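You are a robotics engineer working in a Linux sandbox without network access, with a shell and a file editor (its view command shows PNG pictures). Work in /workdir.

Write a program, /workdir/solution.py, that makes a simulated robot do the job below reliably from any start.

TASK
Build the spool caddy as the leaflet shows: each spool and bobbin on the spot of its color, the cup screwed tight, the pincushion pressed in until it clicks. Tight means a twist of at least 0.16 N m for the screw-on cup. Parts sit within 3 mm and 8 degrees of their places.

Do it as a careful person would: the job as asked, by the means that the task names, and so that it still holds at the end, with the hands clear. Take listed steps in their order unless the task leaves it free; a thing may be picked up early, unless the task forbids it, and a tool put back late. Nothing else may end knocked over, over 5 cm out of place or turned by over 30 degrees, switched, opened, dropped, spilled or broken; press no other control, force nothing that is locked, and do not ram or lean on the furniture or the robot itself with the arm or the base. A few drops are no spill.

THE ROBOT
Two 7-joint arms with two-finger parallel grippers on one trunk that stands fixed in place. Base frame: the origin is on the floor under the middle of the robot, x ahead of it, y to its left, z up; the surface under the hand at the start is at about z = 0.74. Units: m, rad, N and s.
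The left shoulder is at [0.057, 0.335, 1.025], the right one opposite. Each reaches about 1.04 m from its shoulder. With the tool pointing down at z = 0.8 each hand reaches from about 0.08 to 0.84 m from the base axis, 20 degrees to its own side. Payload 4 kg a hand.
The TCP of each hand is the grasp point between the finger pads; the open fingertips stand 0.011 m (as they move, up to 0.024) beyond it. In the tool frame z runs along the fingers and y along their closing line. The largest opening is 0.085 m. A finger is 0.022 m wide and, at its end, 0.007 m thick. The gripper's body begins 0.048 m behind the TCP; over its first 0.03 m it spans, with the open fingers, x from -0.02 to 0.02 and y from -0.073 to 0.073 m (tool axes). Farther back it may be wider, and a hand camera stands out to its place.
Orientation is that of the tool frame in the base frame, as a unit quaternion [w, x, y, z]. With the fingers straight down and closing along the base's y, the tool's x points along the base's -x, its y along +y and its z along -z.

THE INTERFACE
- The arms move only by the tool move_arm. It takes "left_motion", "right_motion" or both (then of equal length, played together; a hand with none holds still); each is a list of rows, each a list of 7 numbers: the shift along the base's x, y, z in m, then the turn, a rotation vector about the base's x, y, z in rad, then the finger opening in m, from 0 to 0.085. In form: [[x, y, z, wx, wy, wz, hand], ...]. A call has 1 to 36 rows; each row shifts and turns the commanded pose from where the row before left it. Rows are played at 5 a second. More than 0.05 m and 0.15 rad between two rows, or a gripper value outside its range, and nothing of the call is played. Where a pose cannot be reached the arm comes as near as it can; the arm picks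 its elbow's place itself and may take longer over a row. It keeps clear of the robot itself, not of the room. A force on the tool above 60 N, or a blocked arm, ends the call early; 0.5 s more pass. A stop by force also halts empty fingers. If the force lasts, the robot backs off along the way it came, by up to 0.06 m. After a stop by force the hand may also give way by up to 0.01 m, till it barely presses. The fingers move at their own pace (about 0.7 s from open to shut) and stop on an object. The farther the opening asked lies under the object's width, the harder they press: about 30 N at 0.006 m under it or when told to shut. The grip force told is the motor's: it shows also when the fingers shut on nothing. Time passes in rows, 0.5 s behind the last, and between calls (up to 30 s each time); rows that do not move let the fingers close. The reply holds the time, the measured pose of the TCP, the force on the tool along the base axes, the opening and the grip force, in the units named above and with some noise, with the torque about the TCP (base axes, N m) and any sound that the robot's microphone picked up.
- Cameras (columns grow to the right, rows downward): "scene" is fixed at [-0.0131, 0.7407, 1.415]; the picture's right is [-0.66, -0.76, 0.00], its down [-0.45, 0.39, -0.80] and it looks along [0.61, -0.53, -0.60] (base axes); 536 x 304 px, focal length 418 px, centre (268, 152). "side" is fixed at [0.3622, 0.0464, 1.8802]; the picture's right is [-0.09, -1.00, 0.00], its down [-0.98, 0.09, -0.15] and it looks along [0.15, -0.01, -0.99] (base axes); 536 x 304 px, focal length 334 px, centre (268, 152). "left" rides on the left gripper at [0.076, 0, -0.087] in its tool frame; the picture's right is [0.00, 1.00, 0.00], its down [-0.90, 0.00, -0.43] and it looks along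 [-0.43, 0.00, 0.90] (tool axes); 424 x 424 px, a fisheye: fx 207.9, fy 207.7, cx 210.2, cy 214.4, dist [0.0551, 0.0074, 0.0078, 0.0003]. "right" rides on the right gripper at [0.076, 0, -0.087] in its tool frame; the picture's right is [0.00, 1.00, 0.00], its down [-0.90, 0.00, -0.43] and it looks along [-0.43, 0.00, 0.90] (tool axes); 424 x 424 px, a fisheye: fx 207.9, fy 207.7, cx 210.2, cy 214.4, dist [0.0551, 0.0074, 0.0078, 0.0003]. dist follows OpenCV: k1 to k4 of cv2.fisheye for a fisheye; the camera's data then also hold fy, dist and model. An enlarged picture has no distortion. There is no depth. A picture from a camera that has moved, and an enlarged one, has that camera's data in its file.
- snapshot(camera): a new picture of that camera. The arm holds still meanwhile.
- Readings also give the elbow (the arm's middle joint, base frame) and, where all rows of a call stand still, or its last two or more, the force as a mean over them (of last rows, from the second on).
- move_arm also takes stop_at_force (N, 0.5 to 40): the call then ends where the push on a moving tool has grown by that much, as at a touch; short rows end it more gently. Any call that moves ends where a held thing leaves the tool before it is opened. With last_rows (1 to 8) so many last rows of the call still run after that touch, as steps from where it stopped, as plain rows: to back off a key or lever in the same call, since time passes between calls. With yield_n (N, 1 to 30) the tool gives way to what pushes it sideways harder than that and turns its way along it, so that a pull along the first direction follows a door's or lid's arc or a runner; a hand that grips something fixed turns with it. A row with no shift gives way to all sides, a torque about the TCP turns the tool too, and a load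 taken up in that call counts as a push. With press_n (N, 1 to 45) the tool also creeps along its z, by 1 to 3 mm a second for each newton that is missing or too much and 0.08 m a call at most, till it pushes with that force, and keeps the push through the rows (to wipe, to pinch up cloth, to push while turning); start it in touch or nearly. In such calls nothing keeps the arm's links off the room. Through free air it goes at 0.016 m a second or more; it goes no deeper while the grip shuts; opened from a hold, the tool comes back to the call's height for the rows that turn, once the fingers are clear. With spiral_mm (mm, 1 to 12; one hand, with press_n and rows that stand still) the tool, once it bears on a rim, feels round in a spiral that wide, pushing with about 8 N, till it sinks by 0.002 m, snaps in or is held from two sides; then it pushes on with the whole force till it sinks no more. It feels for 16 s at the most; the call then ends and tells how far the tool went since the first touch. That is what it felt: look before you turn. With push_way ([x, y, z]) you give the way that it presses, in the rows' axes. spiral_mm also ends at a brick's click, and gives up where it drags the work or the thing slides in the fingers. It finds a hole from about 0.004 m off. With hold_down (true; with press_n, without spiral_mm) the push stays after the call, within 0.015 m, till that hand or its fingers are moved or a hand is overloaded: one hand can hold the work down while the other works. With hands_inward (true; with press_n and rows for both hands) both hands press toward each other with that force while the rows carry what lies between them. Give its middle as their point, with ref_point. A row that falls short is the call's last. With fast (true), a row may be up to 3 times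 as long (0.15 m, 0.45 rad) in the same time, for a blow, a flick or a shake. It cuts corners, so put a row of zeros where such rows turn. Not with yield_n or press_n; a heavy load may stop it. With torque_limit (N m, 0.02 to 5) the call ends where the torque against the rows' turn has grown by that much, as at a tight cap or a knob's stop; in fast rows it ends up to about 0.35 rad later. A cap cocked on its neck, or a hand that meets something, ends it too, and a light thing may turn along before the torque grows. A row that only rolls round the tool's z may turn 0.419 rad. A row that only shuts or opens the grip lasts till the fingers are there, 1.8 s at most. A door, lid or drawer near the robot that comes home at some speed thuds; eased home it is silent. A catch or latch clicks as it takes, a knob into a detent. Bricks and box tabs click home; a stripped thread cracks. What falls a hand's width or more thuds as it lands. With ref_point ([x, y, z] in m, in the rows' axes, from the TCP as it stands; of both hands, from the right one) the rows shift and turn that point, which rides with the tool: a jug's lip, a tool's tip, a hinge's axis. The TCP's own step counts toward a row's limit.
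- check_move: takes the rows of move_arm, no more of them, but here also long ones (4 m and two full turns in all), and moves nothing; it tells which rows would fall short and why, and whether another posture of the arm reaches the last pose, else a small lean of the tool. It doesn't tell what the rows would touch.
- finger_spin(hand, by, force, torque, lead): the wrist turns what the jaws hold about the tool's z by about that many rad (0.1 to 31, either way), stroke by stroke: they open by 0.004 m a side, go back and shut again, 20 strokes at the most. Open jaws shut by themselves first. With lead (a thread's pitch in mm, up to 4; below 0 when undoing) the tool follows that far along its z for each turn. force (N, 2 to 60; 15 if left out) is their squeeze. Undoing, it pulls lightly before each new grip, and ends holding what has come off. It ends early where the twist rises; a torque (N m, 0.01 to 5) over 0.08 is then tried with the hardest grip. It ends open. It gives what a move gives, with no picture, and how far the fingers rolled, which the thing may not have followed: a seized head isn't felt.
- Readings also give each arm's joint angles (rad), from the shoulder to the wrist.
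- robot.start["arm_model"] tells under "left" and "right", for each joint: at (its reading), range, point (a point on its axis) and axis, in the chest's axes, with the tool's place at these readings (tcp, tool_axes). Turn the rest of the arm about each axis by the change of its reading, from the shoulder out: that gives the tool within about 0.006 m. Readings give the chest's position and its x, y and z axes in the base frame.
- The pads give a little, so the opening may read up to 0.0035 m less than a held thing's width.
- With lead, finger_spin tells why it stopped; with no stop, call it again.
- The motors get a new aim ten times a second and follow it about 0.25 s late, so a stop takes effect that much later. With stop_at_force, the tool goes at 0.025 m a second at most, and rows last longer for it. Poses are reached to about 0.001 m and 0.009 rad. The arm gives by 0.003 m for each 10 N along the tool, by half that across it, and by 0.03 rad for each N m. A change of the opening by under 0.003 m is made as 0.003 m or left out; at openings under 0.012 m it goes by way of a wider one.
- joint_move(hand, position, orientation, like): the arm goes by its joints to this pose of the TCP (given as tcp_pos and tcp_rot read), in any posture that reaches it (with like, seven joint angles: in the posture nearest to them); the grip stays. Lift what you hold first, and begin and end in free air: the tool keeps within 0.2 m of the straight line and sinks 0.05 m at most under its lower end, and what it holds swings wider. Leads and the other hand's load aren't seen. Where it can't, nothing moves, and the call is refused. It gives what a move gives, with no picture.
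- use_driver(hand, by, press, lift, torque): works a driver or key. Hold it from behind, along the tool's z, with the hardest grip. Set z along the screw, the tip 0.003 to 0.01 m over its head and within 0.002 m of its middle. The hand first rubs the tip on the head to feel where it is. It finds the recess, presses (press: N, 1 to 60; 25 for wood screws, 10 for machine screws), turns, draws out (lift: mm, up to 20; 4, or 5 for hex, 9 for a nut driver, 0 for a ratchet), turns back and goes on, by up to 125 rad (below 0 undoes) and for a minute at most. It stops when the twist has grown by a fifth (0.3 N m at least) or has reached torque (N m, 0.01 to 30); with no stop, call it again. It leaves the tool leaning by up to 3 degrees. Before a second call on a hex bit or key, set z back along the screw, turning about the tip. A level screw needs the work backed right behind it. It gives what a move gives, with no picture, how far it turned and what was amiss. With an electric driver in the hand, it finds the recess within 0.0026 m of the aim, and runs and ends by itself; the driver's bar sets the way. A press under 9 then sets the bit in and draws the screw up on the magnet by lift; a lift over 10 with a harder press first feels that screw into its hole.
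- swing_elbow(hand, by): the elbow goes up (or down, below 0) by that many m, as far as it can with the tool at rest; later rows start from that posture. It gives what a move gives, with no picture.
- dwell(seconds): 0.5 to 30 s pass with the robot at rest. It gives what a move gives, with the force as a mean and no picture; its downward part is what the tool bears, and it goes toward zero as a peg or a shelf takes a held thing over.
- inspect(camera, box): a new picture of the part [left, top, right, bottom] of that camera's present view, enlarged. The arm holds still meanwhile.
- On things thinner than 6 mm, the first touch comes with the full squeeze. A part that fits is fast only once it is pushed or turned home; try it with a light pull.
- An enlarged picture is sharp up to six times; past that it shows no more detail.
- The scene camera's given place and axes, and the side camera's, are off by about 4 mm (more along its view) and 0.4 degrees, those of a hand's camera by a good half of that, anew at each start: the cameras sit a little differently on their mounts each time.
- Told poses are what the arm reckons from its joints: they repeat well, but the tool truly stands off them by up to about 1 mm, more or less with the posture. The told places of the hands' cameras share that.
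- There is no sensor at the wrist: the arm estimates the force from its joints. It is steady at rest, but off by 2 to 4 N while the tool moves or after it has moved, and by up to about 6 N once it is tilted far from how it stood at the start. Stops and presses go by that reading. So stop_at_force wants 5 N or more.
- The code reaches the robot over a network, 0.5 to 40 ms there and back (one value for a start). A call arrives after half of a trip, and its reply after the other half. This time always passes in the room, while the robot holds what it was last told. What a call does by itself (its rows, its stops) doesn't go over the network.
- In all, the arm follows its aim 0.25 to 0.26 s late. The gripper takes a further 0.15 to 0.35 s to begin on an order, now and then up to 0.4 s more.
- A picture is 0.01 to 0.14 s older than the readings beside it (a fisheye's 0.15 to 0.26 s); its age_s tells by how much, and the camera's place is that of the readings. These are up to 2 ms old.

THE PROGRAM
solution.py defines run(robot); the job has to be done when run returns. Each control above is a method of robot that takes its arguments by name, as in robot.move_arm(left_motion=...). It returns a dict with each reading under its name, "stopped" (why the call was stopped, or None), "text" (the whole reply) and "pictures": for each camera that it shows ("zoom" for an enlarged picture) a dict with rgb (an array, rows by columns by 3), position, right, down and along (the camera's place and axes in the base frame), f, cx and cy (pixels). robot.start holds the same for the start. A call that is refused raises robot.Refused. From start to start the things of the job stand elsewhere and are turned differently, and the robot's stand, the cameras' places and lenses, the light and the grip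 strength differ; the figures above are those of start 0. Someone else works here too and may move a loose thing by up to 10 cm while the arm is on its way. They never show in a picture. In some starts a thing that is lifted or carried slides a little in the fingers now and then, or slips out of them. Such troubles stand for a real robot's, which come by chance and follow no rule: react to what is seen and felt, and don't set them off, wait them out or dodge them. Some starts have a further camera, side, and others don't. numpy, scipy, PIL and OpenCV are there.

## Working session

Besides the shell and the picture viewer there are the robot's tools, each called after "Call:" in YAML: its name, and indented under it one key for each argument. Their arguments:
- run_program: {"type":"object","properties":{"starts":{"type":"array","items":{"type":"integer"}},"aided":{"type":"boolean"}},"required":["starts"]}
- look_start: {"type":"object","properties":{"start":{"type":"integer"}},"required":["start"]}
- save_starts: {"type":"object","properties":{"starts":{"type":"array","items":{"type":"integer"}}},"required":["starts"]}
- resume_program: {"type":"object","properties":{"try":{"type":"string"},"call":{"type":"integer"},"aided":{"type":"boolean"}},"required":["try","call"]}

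Start 0 reads:
time: 0.0
left_tcp_pos: [0.4629, 0.2847, 1.0822]
left_tcp_rot: [0.0, 0.0, 1.0, 0.0]
left_contact_force: [0.0, 0.0, 0.0]
left_wrist_torque: [0.0, 0.0, 0.0]
left_opening: 0.0853
left_grip_force: 0.0
left_joint angles: [-0.548, 0.356, -0.944, 1.461, 0.286, 1.471, 2.747]
left_elbow: [0.1769, 0.411, 1.4211]
right_tcp_pos: [0.4407, -0.1311, 1.0546]
right_tcp_rot: [0.0, 0.001, 1.0, 0.0]
right_contact_force: [0.0, 0.0, 0.0]
right_wrist_torque: [0.0, 0.0, 0.0]
right_opening: 0.0853
right_grip_force: 0.0
right_joint angles: [0.026, 0.365, -0.654, 1.463, 0.222, 1.391, 2.45]
right_elbow: [0.206, -0.3329, 1.419]
chest position: [0.0001, 0.0, 1.0246]
chest axes: [[1.0, 0.0, 0.0], [0.0, 1.0, 0.0], [0.0, 0.0, 1.0]]
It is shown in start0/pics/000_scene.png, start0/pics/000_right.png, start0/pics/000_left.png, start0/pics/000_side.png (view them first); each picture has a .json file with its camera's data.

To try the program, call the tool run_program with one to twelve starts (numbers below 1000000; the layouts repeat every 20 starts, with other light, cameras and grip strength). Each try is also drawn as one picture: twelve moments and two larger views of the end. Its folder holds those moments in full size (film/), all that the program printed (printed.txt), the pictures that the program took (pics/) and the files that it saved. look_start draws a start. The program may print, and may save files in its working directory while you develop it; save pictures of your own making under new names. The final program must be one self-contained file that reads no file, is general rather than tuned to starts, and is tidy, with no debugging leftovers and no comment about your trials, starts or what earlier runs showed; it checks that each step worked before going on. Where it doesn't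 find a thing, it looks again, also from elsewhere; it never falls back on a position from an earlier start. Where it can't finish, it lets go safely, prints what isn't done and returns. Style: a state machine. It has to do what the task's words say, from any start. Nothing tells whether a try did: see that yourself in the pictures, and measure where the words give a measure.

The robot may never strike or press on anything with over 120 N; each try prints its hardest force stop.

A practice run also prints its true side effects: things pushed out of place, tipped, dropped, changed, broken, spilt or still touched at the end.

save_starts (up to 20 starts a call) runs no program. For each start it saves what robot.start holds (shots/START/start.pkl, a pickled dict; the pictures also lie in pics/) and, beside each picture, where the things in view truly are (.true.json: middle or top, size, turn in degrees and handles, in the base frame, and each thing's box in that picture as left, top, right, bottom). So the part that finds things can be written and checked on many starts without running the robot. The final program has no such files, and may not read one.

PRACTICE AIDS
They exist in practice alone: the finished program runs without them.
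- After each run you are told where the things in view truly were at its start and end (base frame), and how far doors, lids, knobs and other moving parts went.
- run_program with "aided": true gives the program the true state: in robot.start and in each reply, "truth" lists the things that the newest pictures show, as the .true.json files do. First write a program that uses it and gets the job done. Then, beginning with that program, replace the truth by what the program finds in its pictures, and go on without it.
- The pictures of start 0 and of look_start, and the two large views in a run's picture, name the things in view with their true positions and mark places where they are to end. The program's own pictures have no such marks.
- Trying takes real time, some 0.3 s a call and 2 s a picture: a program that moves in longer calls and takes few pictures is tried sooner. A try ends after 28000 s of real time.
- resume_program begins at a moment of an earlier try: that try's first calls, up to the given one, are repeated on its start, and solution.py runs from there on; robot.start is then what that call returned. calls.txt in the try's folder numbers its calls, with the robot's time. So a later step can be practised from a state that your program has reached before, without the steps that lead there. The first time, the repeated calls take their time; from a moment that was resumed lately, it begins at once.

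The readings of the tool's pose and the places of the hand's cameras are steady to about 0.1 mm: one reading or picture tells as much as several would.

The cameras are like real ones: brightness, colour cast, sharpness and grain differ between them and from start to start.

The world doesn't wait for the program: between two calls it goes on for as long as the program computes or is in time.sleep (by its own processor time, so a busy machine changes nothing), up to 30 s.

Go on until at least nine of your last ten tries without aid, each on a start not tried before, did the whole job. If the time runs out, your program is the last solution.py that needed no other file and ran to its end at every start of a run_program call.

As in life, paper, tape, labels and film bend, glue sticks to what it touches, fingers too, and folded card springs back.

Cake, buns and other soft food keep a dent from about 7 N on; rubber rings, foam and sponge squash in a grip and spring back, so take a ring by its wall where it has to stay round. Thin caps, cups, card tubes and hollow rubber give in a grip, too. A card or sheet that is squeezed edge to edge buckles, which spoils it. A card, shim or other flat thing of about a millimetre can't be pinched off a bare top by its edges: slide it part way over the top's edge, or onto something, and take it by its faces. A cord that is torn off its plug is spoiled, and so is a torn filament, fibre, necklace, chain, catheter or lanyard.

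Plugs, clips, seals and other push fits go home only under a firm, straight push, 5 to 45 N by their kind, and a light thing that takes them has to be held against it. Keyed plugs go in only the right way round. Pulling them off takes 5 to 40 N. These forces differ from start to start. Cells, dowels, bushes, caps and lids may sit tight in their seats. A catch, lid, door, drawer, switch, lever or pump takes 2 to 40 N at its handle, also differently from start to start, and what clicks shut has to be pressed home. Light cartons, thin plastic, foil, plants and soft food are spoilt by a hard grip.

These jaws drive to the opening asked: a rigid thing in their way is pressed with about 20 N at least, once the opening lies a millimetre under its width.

```bash
cd /workdir; ls -laR . | head -50; cat start0/pics/*.json; nproc; free -g; python3 -V; pip list 2>/dev/null
```

```text
.:
total 16
drwxr-xr-x  4 agent agent 4096 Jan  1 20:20 .
drwxr-xr-x 22 root  root  4096 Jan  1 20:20 ..
drwxr-xr-x  2 agent agent 4096 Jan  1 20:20 pics
drwxr-xr-x  3 agent agent 4096 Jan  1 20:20 start0

./pics:
total 8
drwxr-xr-x 2 agent agent 4096 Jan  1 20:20 .
drwxr-xr-x 4 agent agent 4096 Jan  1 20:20 ..

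./start0:
total 12
drwxr-xr-x 3 agent agent 4096 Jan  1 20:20 .
drwxr-xr-x 4 agent agent 4096 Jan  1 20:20 ..
drwxr-xr-x 2 agent agent 4096 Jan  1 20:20 pics

./start0/pics:
total 1060
drwxr-xr-x 2 agent agent   4096 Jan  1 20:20 .
drwxr-xr-x 3 agent agent   4096 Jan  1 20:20 ..
-rw-r--r-- 1 agent agent    266 Jan  1  1970 000_left.json
-rw-r--r-- 1 agent agent 259817 Jan  1  1970 000_left.png
-rw-r--r-- 1 agent agent    268 Jan  1  1970 000_right.json
-rw-r--r-- 1 agent agent 275321 Jan  1  1970 000_right.png
-rw-r--r-- 1 agent agent    199 Jan  1  1970 000_scene.json
-rw-r--r-- 1 agent agent 288786 Jan  1  1970 000_scene.png
-rw-r--r-- 1 agent agent    196 Jan  1  1970 000_side.json
-rw-r--r-- 1 agent agent 225583 Jan  1  1970 000_side.png
{"position": [0.3874, 0.2853, 1.1692], "right": [0.0001, 1.0, 0.0012], "down": [0.903, -0.0005, 0.4296], "along": [0.4296, 0.001, -0.903], "f": 207.9, "cx": 210.2, "cy": 214.4, "fy": 207.7, "dist": [0.0551, 0.0074, 0.0078, 0.0003], "model": "fisheye", "age_s": 0.21}{"position": [0.3646, -0.13, 1.1426], "right": [0.0014, 1.0, 0.001], "down": [0.9031, -0.0016, 0.4295], "along": [0.4295, 0.0002, -0.9031], "f": 207.9, "cx": 210.2, "cy": 214.4, "fy": 207.7, "dist": [0.0551, 0.0074, 0.0078, 0.0003], "model": "fisheye", "age_s": 0.161}{"position": [-0.0131, 0.7407, 1.415], "right": [-0.6554, -0.7553, 0.0], "down": [-0.4507, 0.3911, -0.8024], "along": [0.6061, -0.5259, -0.5968], "f": 417.6, "cx": 268.0, "cy": 152.0, "age_s": 0.029}{"position": [0.3622, 0.0464, 1.8802], "right": [-0.0889, -0.996, 0.0], "down": [-0.984, 0.0878, -0.1547], "along": [0.1541, -0.0138, -0.988], "f": 333.8, "cx": 268.0, "cy": 152.0, "age_s": 0.026}2
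               total        used        free      shared  buff/cache   available
Mem:               3           0           3           0           0           3
Swap:              0           0           0
Python 3.13.15
```

View /workdir/start0/pics/000_scene.png

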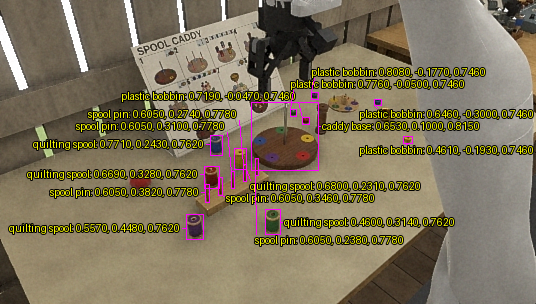

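View /workdir/start0/pics/000_right.png

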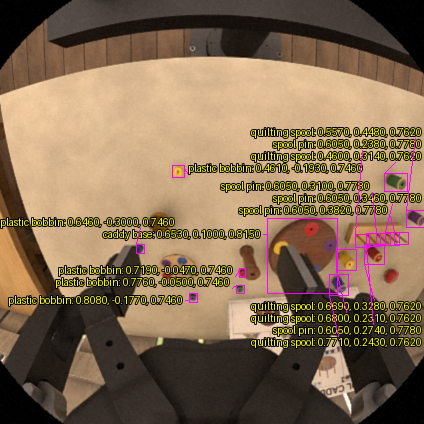

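View /workdir/start0/pics/000_left.png

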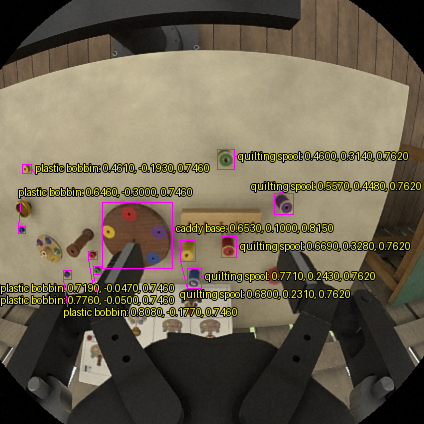

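View /workdir/start0/pics/000_side.png

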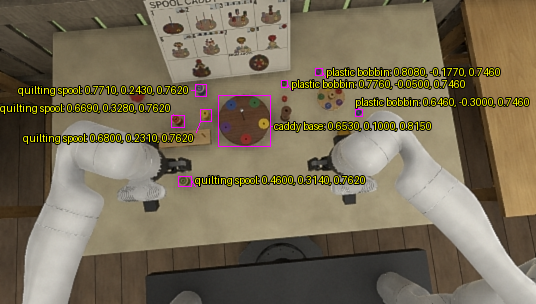

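Call:
save_starts:
  starts: [0,1,2,3,4,5,6,7,8,9,10,11,12,13,14,15,16,17,18,19]

```text
shots/0: start.pkl, pics/000_scene.true.json, pics/000_right.true.json, pics/000_left.true.json, pics/000_side.true.json
shots/1: start.pkl, pics/000_scene.true.json, pics/000_right.true.json, pics/000_left.true.json, pics/000_side.true.json
shots/2: start.pkl, pics/000_scene.true.json, pics/000_right.true.json, pics/000_left.true.json, pics/000_side.true.json
shots/3: start.pkl, pics/000_scene.true.json, pics/000_right.true.json, pics/000_left.true.json, pics/000_side.true.json
shots/4: start.pkl, pics/000_scene.true.json, pics/000_right.true.json, pics/000_left.true.json, pics/000_side.true.json
shots/5: start.pkl, pics/000_scene.true.json, pics/000_right.true.json, pics/000_left.true.json, pics/000_side.true.json
shots/6: start.pkl, pics/000_scene.true.json, pics/000_right.true.json, pics/000_left.true.json, pics/000_side.true.json
shots/7: start.pkl, pics/000_scene.true.json, pics/000_right.true.json, pics/000_left.true.json, pics/000_side.true.json
shots/8: start.pkl, pics/000_scene.true.json, pics/000_right.true.json, pics/000_left.true.json, pics/000_side.true.json
shots/9: start.pkl, pics/000_scene.true.json, pics/000_right.true.json, pics/000_left.true.json, pics/000_side.true.json
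shots/10: start.pkl, pics/000_scene.true.json, pics/000_right.true.json, pics/000_left.true.json, pics/000_side.true.json
shots/11: start.pkl, pics/000_scene.true.json, pics/000_right.true.json, pics/000_left.true.json, pics/000_side.true.json
shots/12: start.pkl, pics/000_scene.true.json, pics/000_right.true.json, pics/000_left.true.json, pics/000_side.true.json
shots/13: start.pkl, pics/000_scene.true.json, pics/000_right.true.json, pics/000_left.true.json, pics/000_side.true.json
shots/14: start.pkl, pics/000_scene.true.json, pics/000_right.true.json, pics/000_left.true.json, pics/000_side.true.json
shots/15: start.pkl, pics/000_scene.true.json, pics/000_right.true.json, pics/000_left.true.json, pics/000_side.true.json
shots/16: start.pkl, pics/000_scene.true.json, pics/000_right.true.json, pics/000_left.true.json, pics/000_side.true.json
shots/17: start.pkl, pics/000_scene.true.json, pics/000_right.true.json, pics/000_left.true.json, pics/000_side.true.json
shots/18: start.pkl, pics/000_scene.true.json, pics/000_right.true.json, pics/000_left.true.json, pics/000_side.true.json
shots/19: start.pkl, pics/000_scene.true.json, pics/000_right.true.json, pics/000_left.true.json, pics/000_side.true.json
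```

```bash
cd /workdir; ls shots/0 shots/0/pics; for c in scene right left side; do echo $c; cat shots/0/pics/000_$c.true.json; echo; done; python3 -c "
import pickle
s=pickle.load(open('shots/0/start.pkl','rb'))
for k,v in s.items():
    if k!='pictures': print(k,v)
print({k:{a:(b if a!='rgb' else b.shape) for a,b in v.items()} for k,v in s['pictures'].items()})
"; python3 -c "
import numpy, scipy, cv2, PIL
print(numpy.__version__, scipy.__version__, cv2.__version__, PIL.__version__)"; python3 -c "import matplotlib" ; python3 -c "import sklearn"; python3 -c "import torch"; which gcc g++
```

```text
shots/0:
pics
start.pkl

shots/0/pics:
000_left.json
000_left.png
000_left.true.json
000_right.json
000_right.png
000_right.true.json
000_scene.json
000_scene.png
000_scene.true.json
000_side.json
000_side.png
000_side.true.json
scene
{"time_s": 0.0, "things": [{"name": "caddy base", "centre": [0.653, 0.1, 0.815], "size": [0.18, 0.18, 0.149], "yaw": -90.0, "tilt": 0, "foot_top_z": [0.74, 0.889], "box": [251, 102, 318, 170]}, {"name": "spool pin", "centre": [0.605, 0.382, 0.778], "size": [0.006, 0.006, 0.064], "yaw": -90.0, "tilt": 0, "foot_top_z": [0.746, 0.81], "box": [205, 184, 209, 202]}, {"name": "quilting spool", "centre": [0.669, 0.328, 0.762], "size": [0.031, 0.031, 0.044], "yaw": 28.0, "tilt": 0, "foot_top_z": [0.74, 0.784], "box": [204, 166, 219, 188]}, {"name": "plastic bobbin", "centre": [0.719, -0.047, 0.746], "size": [0.021, 0.021, 0.012], "yaw": 178.0, "tilt": 0, "foot_top_z": [0.74, 0.752], "box": [302, 117, 309, 124]}, {"name": "spool pin", "centre": [0.605, 0.346, 0.778], "size": [0.006, 0.006, 0.064], "yaw": -90.0, "tilt": 0, "foot_top_z": [0.746, 0.81], "box": [218, 177, 222, 195]}, {"name": "quilting spool", "centre": [0.68, 0.231, 0.762], "size": [0.031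, 0.031, 0.044], "yaw": 114.0, "tilt": 0, "foot_top_z": [0.74, 0.784], "box": [234, 148, 246, 169]}, {"name": "plastic bobbin", "centre": [0.461, -0.193, 0.746], "size": [0.021, 0.021, 0.012], "yaw": -154.0, "tilt": 0, "foot_top_z": [0.74, 0.752], "box": [403, 136, 412, 143]}, {"name": "spool pin", "centre": [0.605, 0.31, 0.778], "size": [0.006, 0.006, 0.064], "yaw": -90.0, "tilt": 0, "foot_top_z": [0.746, 0.81], "box": [231, 171, 234, 188]}, {"name": "quilting spool", "centre": [0.46, 0.314, 0.762], "size": [0.031, 0.031, 0.044], "yaw": -101.0, "tilt": 0, "foot_top_z": [0.74, 0.784], "box": [265, 209, 280, 234]}, {"name": "plastic bobbin", "centre": [0.776, -0.05, 0.746], "size": [0.021, 0.021, 0.012], "yaw": -43.0, "tilt": 0, "foot_top_z": [0.74, 0.752], "box": [290, 109, 296, 116]}, {"name": "spool pin", "centre": [0.605, 0.274, 0.778], "size": [0.006, 0.006, 0.064], "yaw": -90.0, "tilt": 0, "foot_top_z": [0.746, 0.81], "box": [243, 164, 246, 181]}, {"name": "quilting spool", "centre": [0.771, 0.243, 0.762], "size": [0.031, 0.031, 0.044], "yaw": -37.0, "tilt": 0, "foot_top_z": [0.74, 0.784], "box": [210, 135, 222, 155]}, {"name": "plastic bobbin", "centre": [0.646, -0.3, 0.746], "size": [0.021, 0.021, 0.012], "yaw": 106.0, "tilt": 0, "foot_top_z": [0.74, 0.752], "box": [374, 99, 381, 105]}, {"name": "spool pin", "centre": [0.605, 0.238, 0.778], "size": [0.006, 0.006, 0.064], "yaw": -90.0, "tilt": 0, "foot_top_z": [0.746, 0.81], "box": [255, 158, 258, 175]}, {"name": "quilting spool", "centre": [0.557, 0.448, 0.762], "size": [0.031, 0.031, 0.044], "yaw": -149.0, "tilt": 0, "foot_top_z": [0.74, 0.784], "box": [186, 214, 203, 239]}, {"name": "plastic bobbin", "centre": [0.808, -0.177, 0.746], "size": [0.021, 0.021, 0.012], "yaw": 178.0, "tilt": 0, "foot_top_z": [0.74, 0.752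], "box": [311, 92, 318, 99]}]}
right
{"time_s": 0.0, "things": [{"name": "caddy base", "centre": [0.653, 0.1, 0.815], "size": [0.18, 0.18, 0.149], "yaw": -90.0, "tilt": 0, "foot_top_z": [0.74, 0.889], "box": [267, 218, 337, 293]}, {"name": "spool pin", "centre": [0.605, 0.382, 0.778], "size": [0.006, 0.006, 0.064], "yaw": -90.0, "tilt": 0, "foot_top_z": [0.746, 0.81], "box": [394, 232, 408, 244]}, {"name": "quilting spool", "centre": [0.669, 0.328, 0.762], "size": [0.031, 0.031, 0.044], "yaw": 28.0, "tilt": 0, "foot_top_z": [0.74, 0.784], "box": [364, 244, 384, 264]}, {"name": "plastic bobbin", "centre": [0.719, -0.047, 0.746], "size": [0.021, 0.021, 0.012], "yaw": 178.0, "tilt": 0, "foot_top_z": [0.74, 0.752], "box": [239, 268, 245, 277]}, {"name": "spool pin", "centre": [0.605, 0.346, 0.778], "size": [0.006, 0.006, 0.064], "yaw": -90.0, "tilt": 0, "foot_top_z": [0.746, 0.81], "box": [385, 232, 399, 245]}, {"name": "quilting spool", "centre": [0.68, 0.231, 0.762], "size": [0.031, 0.031, 0.044], "yaw": 114.0, "tilt": 0, "foot_top_z": [0.74, 0.784], "box": [336, 249, 356, 270]}, {"name": "plastic bobbin", "centre": [0.461, -0.193, 0.746], "size": [0.021, 0.021, 0.012], "yaw": -154.0, "tilt": 0, "foot_top_z": [0.74, 0.752], "box": [172, 165, 184, 177]}, {"name": "spool pin", "centre": [0.605, 0.31, 0.778], "size": [0.006, 0.006, 0.064], "yaw": -90.0, "tilt": 0, "foot_top_z": [0.746, 0.81], "box": [376, 233, 390, 245]}, {"name": "quilting spool", "centre": [0.46, 0.314, 0.762], "size": [0.031, 0.031, 0.044], "yaw": -101.0, "tilt": 0, "foot_top_z": [0.74, 0.784], "box": [384, 173, 407, 191]}, {"name": "plastic bobbin", "centre": [0.776, -0.05, 0.746], "size": [0.021, 0.021, 0.012], "yaw": -43.0, "tilt": 0, "foot_top_z": [0.74, 0.752], "box": [236, 285, 244, 293]}, {"name":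 "spool pin", "centre": [0.605, 0.274, 0.778], "size": [0.006, 0.006, 0.064], "yaw": -90.0, "tilt": 0, "foot_top_z": [0.746, 0.81], "box": [366, 233, 380, 246]}, {"name": "quilting spool", "centre": [0.771, 0.243, 0.762], "size": [0.031, 0.031, 0.044], "yaw": -37.0, "tilt": 0, "foot_top_z": [0.74, 0.784], "box": [329, 274, 348, 295]}, {"name": "plastic bobbin", "centre": [0.646, -0.3, 0.746], "size": [0.021, 0.021, 0.012], "yaw": 106.0, "tilt": 0, "foot_top_z": [0.74, 0.752], "box": [136, 244, 144, 253]}, {"name": "spool pin", "centre": [0.605, 0.238, 0.778], "size": [0.006, 0.006, 0.064], "yaw": -90.0, "tilt": 0, "foot_top_z": [0.746, 0.81], "box": [355, 234, 369, 247]}, {"name": "quilting spool", "centre": [0.557, 0.448, 0.762], "size": [0.031, 0.031, 0.044], "yaw": -149.0, "tilt": 0, "foot_top_z": [0.74, 0.784], "box": [406, 210, 425, 227]}, {"name": "plastic bobbin", "centre": [0.808, -0.177, 0.746], "size": [0.021, 0.021, 0.012], "yaw": 178.0, "tilt": 0, "foot_top_z": [0.74, 0.752], "box": [189, 293, 197, 302]}]}
left
{"time_s": 0.0, "things": [{"name": "caddy base", "centre": [0.653, 0.1, 0.815], "size": [0.18, 0.18, 0.149], "yaw": -90.0, "tilt": 0, "foot_top_z": [0.74, 0.889], "box": [102, 202, 172, 268]}, {"name": "spool pin", "centre": [0.605, 0.382, 0.778], "size": [0.006, 0.006, 0.064], "yaw": -90.0, "tilt": 0, "foot_top_z": [0.746, 0.81]}, {"name": "quilting spool", "centre": [0.669, 0.328, 0.762], "size": [0.031, 0.031, 0.044], "yaw": 28.0, "tilt": 0, "foot_top_z": [0.74, 0.784], "box": [221, 236, 236, 257]}, {"name": "plastic bobbin", "centre": [0.719, -0.047, 0.746], "size": [0.021, 0.021, 0.012], "yaw": 178.0, "tilt": 0, "foot_top_z": [0.74, 0.752], "box": [88, 251, 97, 259]}, {"name": "spool pin", "centre": [0.605, 0.346, 0.778], "size": [0.006, 0.006, 0.064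], "yaw": -90.0, "tilt": 0, "foot_top_z": [0.746, 0.81]}, {"name": "quilting spool", "centre": [0.68, 0.231, 0.762], "size": [0.031, 0.031, 0.044], "yaw": 114.0, "tilt": 0, "foot_top_z": [0.74, 0.784], "box": [180, 240, 195, 261]}, {"name": "plastic bobbin", "centre": [0.461, -0.193, 0.746], "size": [0.021, 0.021, 0.012], "yaw": -154.0, "tilt": 0, "foot_top_z": [0.74, 0.752], "box": [22, 164, 31, 173]}, {"name": "spool pin", "centre": [0.605, 0.31, 0.778], "size": [0.006, 0.006, 0.064], "yaw": -90.0, "tilt": 0, "foot_top_z": [0.746, 0.81]}, {"name": "quilting spool", "centre": [0.46, 0.314, 0.762], "size": [0.031, 0.031, 0.044], "yaw": -101.0, "tilt": 0, "foot_top_z": [0.74, 0.784], "box": [217, 149, 234, 169]}, {"name": "plastic bobbin", "centre": [0.776, -0.05, 0.746], "size": [0.021, 0.021, 0.012], "yaw": -43.0, "tilt": 0, "foot_top_z": [0.74, 0.752], "box": [93, 266, 101, 274]}, {"name": "spool pin", "centre": [0.605, 0.274, 0.778], "size": [0.006, 0.006, 0.064], "yaw": -90.0, "tilt": 0, "foot_top_z": [0.746, 0.81]}, {"name": "quilting spool", "centre": [0.771, 0.243, 0.762], "size": [0.031, 0.031, 0.044], "yaw": -37.0, "tilt": 0, "foot_top_z": [0.74, 0.784], "box": [187, 268, 201, 288]}, {"name": "plastic bobbin", "centre": [0.646, -0.3, 0.746], "size": [0.021, 0.021, 0.012], "yaw": 106.0, "tilt": 0, "foot_top_z": [0.74, 0.752], "box": [18, 226, 25, 233]}, {"name": "spool pin", "centre": [0.605, 0.238, 0.778], "size": [0.006, 0.006, 0.064], "yaw": -90.0, "tilt": 0, "foot_top_z": [0.746, 0.81]}, {"name": "quilting spool", "centre": [0.557, 0.448, 0.762], "size": [0.031, 0.031, 0.044], "yaw": -149.0, "tilt": 0, "foot_top_z": [0.74, 0.784], "box": [274, 193, 293, 214]}, {"name": "plastic bobbin", "centre": [0.808, -0.177, 0.746], "size": [0.021, 0.021, 0.012], "yaw": 178.0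, "tilt": 0, "foot_top_z": [0.74, 0.752], "box": [63, 270, 71, 279]}]}
side
{"time_s": 0.0, "things": [{"name": "caddy base", "centre": [0.653, 0.1, 0.815], "size": [0.18, 0.18, 0.149], "yaw": -90.0, "tilt": 0, "foot_top_z": [0.74, 0.889], "box": [218, 95, 270, 146]}, {"name": "spool pin", "centre": [0.605, 0.382, 0.778], "size": [0.006, 0.006, 0.064], "yaw": -90.0, "tilt": 0, "foot_top_z": [0.746, 0.81]}, {"name": "quilting spool", "centre": [0.669, 0.328, 0.762], "size": [0.031, 0.031, 0.044], "yaw": 28.0, "tilt": 0, "foot_top_z": [0.74, 0.784], "box": [171, 115, 184, 127]}, {"name": "plastic bobbin", "centre": [0.719, -0.047, 0.746], "size": [0.021, 0.021, 0.012], "yaw": 178.0, "tilt": 0, "foot_top_z": [0.74, 0.752]}, {"name": "spool pin", "centre": [0.605, 0.346, 0.778], "size": [0.006, 0.006, 0.064], "yaw": -90.0, "tilt": 0, "foot_top_z": [0.746, 0.81]}, {"name": "quilting spool", "centre": [0.68, 0.231, 0.762], "size": [0.031, 0.031, 0.044], "yaw": 114.0, "tilt": 0, "foot_top_z": [0.74, 0.784], "box": [200, 109, 211, 121]}, {"name": "plastic bobbin", "centre": [0.461, -0.193, 0.746], "size": [0.021, 0.021, 0.012], "yaw": -154.0, "tilt": 0, "foot_top_z": [0.74, 0.752]}, {"name": "spool pin", "centre": [0.605, 0.31, 0.778], "size": [0.006, 0.006, 0.064], "yaw": -90.0, "tilt": 0, "foot_top_z": [0.746, 0.81]}, {"name": "quilting spool", "centre": [0.46, 0.314, 0.762], "size": [0.031, 0.031, 0.044], "yaw": -101.0, "tilt": 0, "foot_top_z": [0.74, 0.784], "box": [178, 176, 191, 186]}, {"name": "plastic bobbin", "centre": [0.776, -0.05, 0.746], "size": [0.021, 0.021, 0.012], "yaw": -43.0, "tilt": 0, "foot_top_z": [0.74, 0.752], "box": [281, 80, 287, 87]}, {"name": "spool pin", "centre": [0.605, 0.274, 0.778], "size": [0.006, 0.006, 0.064], "yaw": -90.0, "tilt": 0, "foot_top_z":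 [0.746, 0.81]}, {"name": "quilting spool", "centre": [0.771, 0.243, 0.762], "size": [0.031, 0.031, 0.044], "yaw": -37.0, "tilt": 0, "foot_top_z": [0.74, 0.784], "box": [195, 84, 206, 96]}, {"name": "plastic bobbin", "centre": [0.646, -0.3, 0.746], "size": [0.021, 0.021, 0.012], "yaw": 106.0, "tilt": 0, "foot_top_z": [0.74, 0.752], "box": [355, 109, 362, 116]}, {"name": "spool pin", "centre": [0.605, 0.238, 0.778], "size": [0.006, 0.006, 0.064], "yaw": -90.0, "tilt": 0, "foot_top_z": [0.746, 0.81]}, {"name": "quilting spool", "centre": [0.557, 0.448, 0.762], "size": [0.031, 0.031, 0.044], "yaw": -149.0, "tilt": 0, "foot_top_z": [0.74, 0.784]}, {"name": "plastic bobbin", "centre": [0.808, -0.177, 0.746], "size": [0.021, 0.021, 0.012], "yaw": 178.0, "tilt": 0, "foot_top_z": [0.74, 0.752], "box": [315, 68, 322, 75]}]}
stopped None
text time: 0.0
left_tcp_pos: [0.4629, 0.2847, 1.0822]
left_tcp_rot: [0.0, 0.0, 1.0, 0.0]
left_contact_force: [0.0, 0.0, 0.0]
left_wrist_torque: [0.0, 0.0, 0.0]
left_opening: 0.0853
left_grip_force: 0.0
left_joint angles: [-0.548, 0.356, -0.944, 1.461, 0.286, 1.471, 2.747]
left_elbow: [0.1769, 0.411, 1.4211]
right_tcp_pos: [0.4407, -0.1311, 1.0546]
right_tcp_rot: [0.0, 0.001, 1.0, 0.0]
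right_contact_force: [0.0, 0.0, 0.0]
right_wrist_torque: [0.0, 0.0, 0.0]
right_opening: 0.0853
right_grip_force: 0.0
right_joint angles: [0.026, 0.365, -0.654, 1.463, 0.222, 1.391, 2.45]
right_elbow: [0.206, -0.3329, 1.419]
chest position: [0.0001, 0.0, 1.0246]
chest axes: [[1.0, 0.0, 0.0], [0.0, 1.0, 0.0], [0.0, 0.0, 1.0]]
time 0.0
left_tcp_pos [0.4629, 0.2847, 1.0822]
left_tcp_rot [0.0, 0.0, 1.0, 0.0]
left_contact_force [0.0, 0.0, 0.0]
left_wrist_torque [0.0, 0.0, 0.0]
left_opening 0.0853
left_grip_force 0.0
left_joint angles [-0.548, 0.356, -0.944, 1.461, 0.286, 1.471, 2.747]
left_elbow [0.1769, 0.411, 1.4211]
right_tcp_pos [0.4407, -0.1311, 1.0546]
right_tcp_rot [0.0, 0.001, 1.0, 0.0]
right_contact_force [0.0, 0.0, 0.0]
right_wrist_torque [0.0, 0.0, 0.0]
right_opening 0.0853
right_grip_force 0.0
right_joint angles [0.026, 0.365, -0.654, 1.463, 0.222, 1.391, 2.45]
right_elbow [0.206, -0.3329, 1.419]
chest position [0.0001, 0.0, 1.0246]
chest axes [[1.0, 0.0, 0.0], [0.0, 1.0, 0.0], [0.0, 0.0, 1.0]]
arm_model {'left': {'at': [-0.54856, 0.35535, -0.94457, 1.46014, 0.28711, 1.47149, 2.74715], 'range': [[-3.05433, 3.05433], [-2.19911, 2.19911], [-3.05433, 3.05433], [0.03491, 2.53073], [-3.05433, 3.05433], [-2.04204, 2.04204], [-3.05433, 3.05433]], 'point': [[0.06, 0.33, -0.1284], [0.0572, 0.3346, 0.0], [0.1163, 0.3782, 0.1972], [0.1766, 0.4107, 0.3963], [0.3659, 0.3253, 0.3774], [0.4631, 0.2846, 0.3669], [0.4631, 0.2844, 0.1995]], 'axis': [[0.0, 0.0, -1.0], [-0.5215, 0.8533, 0.0], [0.2969, 0.1814, 0.9375], [0.3426, 0.8962, -0.2819], [0.9187, -0.3823, -0.0991], [0.3842, 0.9232, -0.0002], [-0.0001, -0.0001, -1.0]], 'slides': [False, False, False, False, False, False, False], 'tcp': [0.4631, 0.2844, 0.0574], 'tool_axes': [[-1.0, -0.0001, 0.0001], [-0.0001, 1.0, -0.0001], [-0.0001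, -0.0001, -1.0]]}, 'right': {'at': [0.02583, 0.36408, -0.6552, 1.46259, 0.22253, 1.39033, 2.45114], 'range': [[-3.05433, 3.05433], [-2.19911, 2.19911], [-3.05433, 3.05433], [0.03491, 2.53073], [-3.05433, 3.05433], [-2.04204, 2.04204], [-3.05433, 3.05433]], 'point': [[0.06, -0.33, -0.1284], [0.0601, -0.3354, 0.0], [0.1352, -0.3398, 0.1966], [0.2063, -0.3329, 0.3946], [0.3608, -0.1976, 0.3585], [0.4411, -0.1312, 0.3394], [0.441, -0.1311, 0.172]], 'axis': [[0.0, 0.0, 1.0], [-0.0259, 0.9997, 0.0], [-0.356, -0.0092, -0.9345], [-0.5897, 0.778, 0.217], [-0.7592, -0.6256, 0.1798], [-0.6359, 0.7717, -0.0001], [0.0002, 0.0003, 1.0]], 'slides': [False, False, False, False, False, False, False], 'tcp': [0.4409, -0.1311, 0.0299], 'tool_axes': [[-1.0, 0.0012, 0.0002], [0.0012, 1.0, -0.0003], [-0.0002, -0.0003, -1.0]]}}
{'scene': {'position': array([-0.0131,  0.7407,  1.415 ]), 'right': array([-0.6554, -0.7553,  0.    ]), 'down': array([-0.4507,  0.3911, -0.8024]), 'along': array([ 0.6061, -0.5259, -0.5968]), 'f': 417.6, 'cx': 268.0, 'cy': 152.0, 'age_s': 0.029, 'rgb': (304, 536, 3)}, 'right': {'position': array([ 0.3646, -0.13  ,  1.1426]), 'right': array([0.0014, 1.    , 0.001 ]), 'down': array([ 0.9031, -0.0016,  0.4295]), 'along': array([ 4.295e-01,  2.000e-04, -9.031e-01]), 'f': 207.9, 'cx': 210.2, 'cy': 214.4, 'fy': 207.7, 'dist': array([0.0551, 0.0074, 0.0078, 0.0003]), 'model': 'fisheye', 'age_s': 0.161, 'rgb': (424, 424, 3)}, 'left': {'position': array([0.3874, 0.2853, 1.1692]), 'right': array([1.0e-04, 1.0e+00, 1.2e-03]), 'down': array([ 9.030e-01, -5.000e-04,  4.296e-01]), 'along': array([ 0.4296,  0.001 , -0.903 ]), 'f': 207.9, 'cx': 210.2, 'cy': 214.4, 'fy': 207.7, 'dist': array([0.0551, 0.0074, 0.0078, 0.0003]), 'model': 'fisheye', 'age_s': 0.21, 'rgb': (424, 424, 3)}, 'side':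 {'position': array([0.3622, 0.0464, 1.8802]), 'right': array([-0.0889, -0.996 ,  0.    ]), 'down': array([-0.984 ,  0.0878, -0.1547]), 'along': array([ 0.1541, -0.0138, -0.988 ]), 'f': 333.8, 'cx': 268.0, 'cy': 152.0, 'age_s': 0.026, 'rgb': (304, 536, 3)}}
2.3.5 1.16.1 4.12.0 12.3.0Traceback (most recent call last):
  File "<string>", line 1, in <module>
    import matplotlib
ModuleNotFoundError: No module named 'matplotlib'
Traceback (most recent call last):
  File "<string>", line 1, in <module>
    import sklearn
ModuleNotFoundError: No module named 'sklearn'
Traceback (most recent call last):
  File "<string>", line 1, in <module>
    import torch
ModuleNotFoundError: No module named 'torch'
which: no gcc in (/usr/local/sbin:/usr/local/bin:/usr/sbin:/usr/bin:/sbin:/bin)
which: no g++ in (/usr/local/sbin:/usr/local/bin:/usr/sbin:/usr/bin:/sbin:/bin)
```

```bash
cd /workdir; mkdir -p tmp; cat > solution.py <<'EOF'
import numpy as np
def run(robot):
    r = robot.inspect(camera="scene", box=[120, 10, 290, 140])
    print(r["text"])
    r = robot.inspect(camera="side", box=[135, 0, 300, 90])
    r = robot.inspect(camera="scene", box=[240, 80, 400, 180])
    r = robot.inspect(camera="scene", box=[120, 130, 290, 245])
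    r = robot.inspect(camera="left", box=[10, 180, 130, 300])
    r = robot.inspect(camera="right", box=[120, 200, 270, 310])
    print(r["text"])
    print({k:(v if k!='rgb' else v.shape) for k,v in r["pictures"]["zoom"].items()})
    print([a for a in dir(robot) if not a.startswith('_')])
EOF
python3 -c "
from PIL import Image
ims=[Image.open(f'shots/{i}/pics/000_scene.png') for i in range(20)]
for p in range(2):
    W=Image.new('RGB',(536*3,304*4))
    for i,im in enumerate(ims[p*12:p*12+12]): W.paste(im,((i%3)*536,(i//3)*304))
    W.save(f'tmp/scenes{p}.png')
"
```

```text
(no output)
```

Call:
run_program:
  starts: [0]
  aided: true

```text
start 0: the program ran to its end; ended at 0 s after 6 calls; force stops 0; side effects: none; picture: runs/002_start0/film.png
truly, at the start (base frame, m): caddy base middle [0.653, 0.1, 0.815], turned -90.0 degrees; spool pin middle [0.605, 0.382, 0.778], turned -90.0 degrees; quilting spool middle [0.669, 0.328, 0.762], turned 28.0 degrees; plastic bobbin middle [0.719, -0.047, 0.746], turned 178.0 degrees; spool pin middle [0.605, 0.346, 0.778], turned -90.0 degrees; quilting spool middle [0.68, 0.231, 0.762], turned 114.0 degrees; plastic bobbin middle [0.461, -0.193, 0.746], turned -154.0 degrees; spool pin middle [0.605, 0.31, 0.778], turned -90.0 degrees; quilting spool middle [0.46, 0.314, 0.762], turned -101.0 degrees; plastic bobbin middle [0.776, -0.05, 0.746], turned -43.0 degrees; spool pin middle [0.605, 0.274, 0.778], turned -90.0 degrees; quilting spool middle [0.771, 0.243, 0.762], turned -37.0 degrees; plastic bobbin middle [0.646, -0.3, 0.746], turned 106.0 degrees; spool pin middle [0.605, 0.238, 0.778], turned -90.0 degrees; quilting spool middle [0.557, 0.448, 0.762], turned -149.0 degrees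; plastic bobbin middle [0.808, -0.177, 0.746], turned 178.0 degrees
truly, at the end (base frame, m): caddy base middle [0.653, 0.1, 0.815], turned -90.0 degrees; spool pin middle [0.605, 0.382, 0.778], turned -90.0 degrees; quilting spool middle [0.669, 0.328, 0.762], turned 28.0 degrees; plastic bobbin middle [0.719, -0.047, 0.746], turned 178.0 degrees; spool pin middle [0.605, 0.346, 0.778], turned -90.0 degrees; quilting spool middle [0.68, 0.231, 0.762], turned 114.0 degrees; plastic bobbin middle [0.461, -0.193, 0.746], turned -154.0 degrees; spool pin middle [0.605, 0.31, 0.778], turned -90.0 degrees; quilting spool middle [0.46, 0.314, 0.762], turned -101.0 degrees; plastic bobbin middle [0.776, -0.05, 0.746], turned -43.0 degrees; spool pin middle [0.605, 0.274, 0.778], turned -90.0 degrees; quilting spool middle [0.771, 0.243, 0.762], turned -37.0 degrees; plastic bobbin middle [0.646, -0.3, 0.746], turned 106.0 degrees; spool pin middle [0.605, 0.238, 0.778], turned -90.0 degrees; quilting spool middle [0.557, 0.448, 0.762], turned -149.0 degrees; plastic bobbin middle [0.808, -0.177, 0.746], turned 178.0 degrees
2.34 times; it has an f, cx and cy of its own
2.55 times; it has an f, cx and cy of its own
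{'position': array([ 0.3644, -0.13  ,  1.1426]), 'right': array([0.0012, 1.    , 0.001 ]), 'down': array([ 0.9033, -0.0014,  0.4291]), 'along': array([ 4.291e-01,  3.000e-04, -9.033e-01]), 'f': 529.2, 'cx': 257.9, 'cy': 94.1, 'age_s': 0.185, 'rgb': (424, 424, 3)}
['Refused', 'start']
```

View /workdir/tmp/scenes0.png

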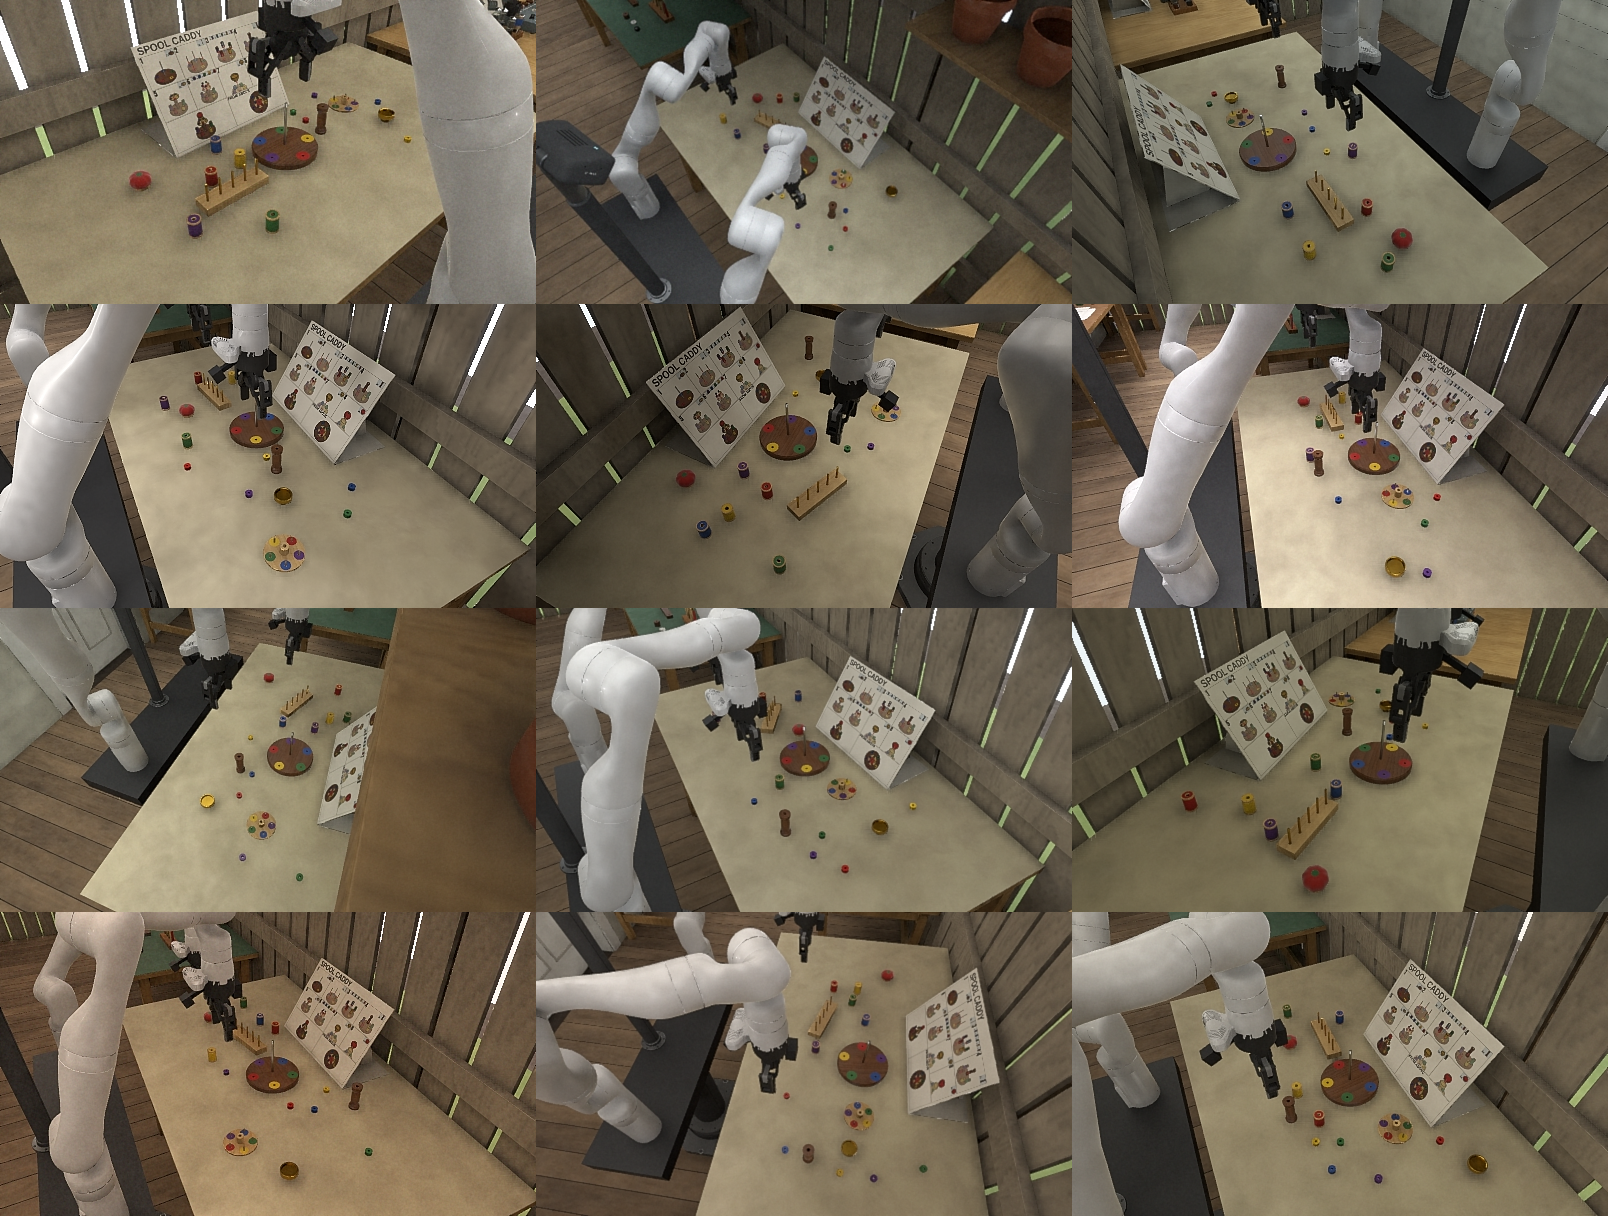

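```bash
cd /workdir; ls -R runs/002_start0; cat runs/002_start0/calls.txt; python3 -c "
from PIL import Image
import glob
fs=sorted(glob.glob('runs/002_start0/pics/*zoom*.png'))
print(fs)
W=Image.new('RGB',(536*3,424*2))
for i,f in enumerate(fs): 
    im=Image.open(f);print(im.size); W.paste(im,((i%3)*536,(i//3)*424))
W.save('tmp/a.png')
"
```

```text
runs/002_start0:
calls.txt
film
film.png
pics
printed.txt
solution.py

runs/002_start0/film:
00_0s.png
01_0s.png
02_0s.png
03_0s.png
04_0s.png
05_0s.png
06_0s.png
07_0s.png
08_0s.png
09_0s.png
10_0s.png
11_0s.png

runs/002_start0/pics:
000_left.json
000_left.png
000_right.json
000_right.png
000_scene.json
000_scene.png
000_side.json
000_side.png
001_zoom.json
001_zoom.png
002_zoom.json
002_zoom.png
003_zoom.json
003_zoom.png
004_zoom.json
004_zoom.png
005_zoom.json
005_zoom.png
006_zoom.json
006_zoom.png
1 0.1 s inspect
2 0.1 s inspect
3 0.1 s inspect
4 0.1 s inspect
5 0.2 s inspect
6 0.2 s inspect
['runs/002_start0/pics/001_zoom.png', 'runs/002_start0/pics/002_zoom.png', 'runs/002_start0/pics/003_zoom.png', 'runs/002_start0/pics/004_zoom.png', 'runs/002_start0/pics/005_zoom.png', 'runs/002_start0/pics/006_zoom.png']
(536, 304)
(536, 304)
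(536, 304)
(536, 304)
(424, 424)
(424, 424)
```

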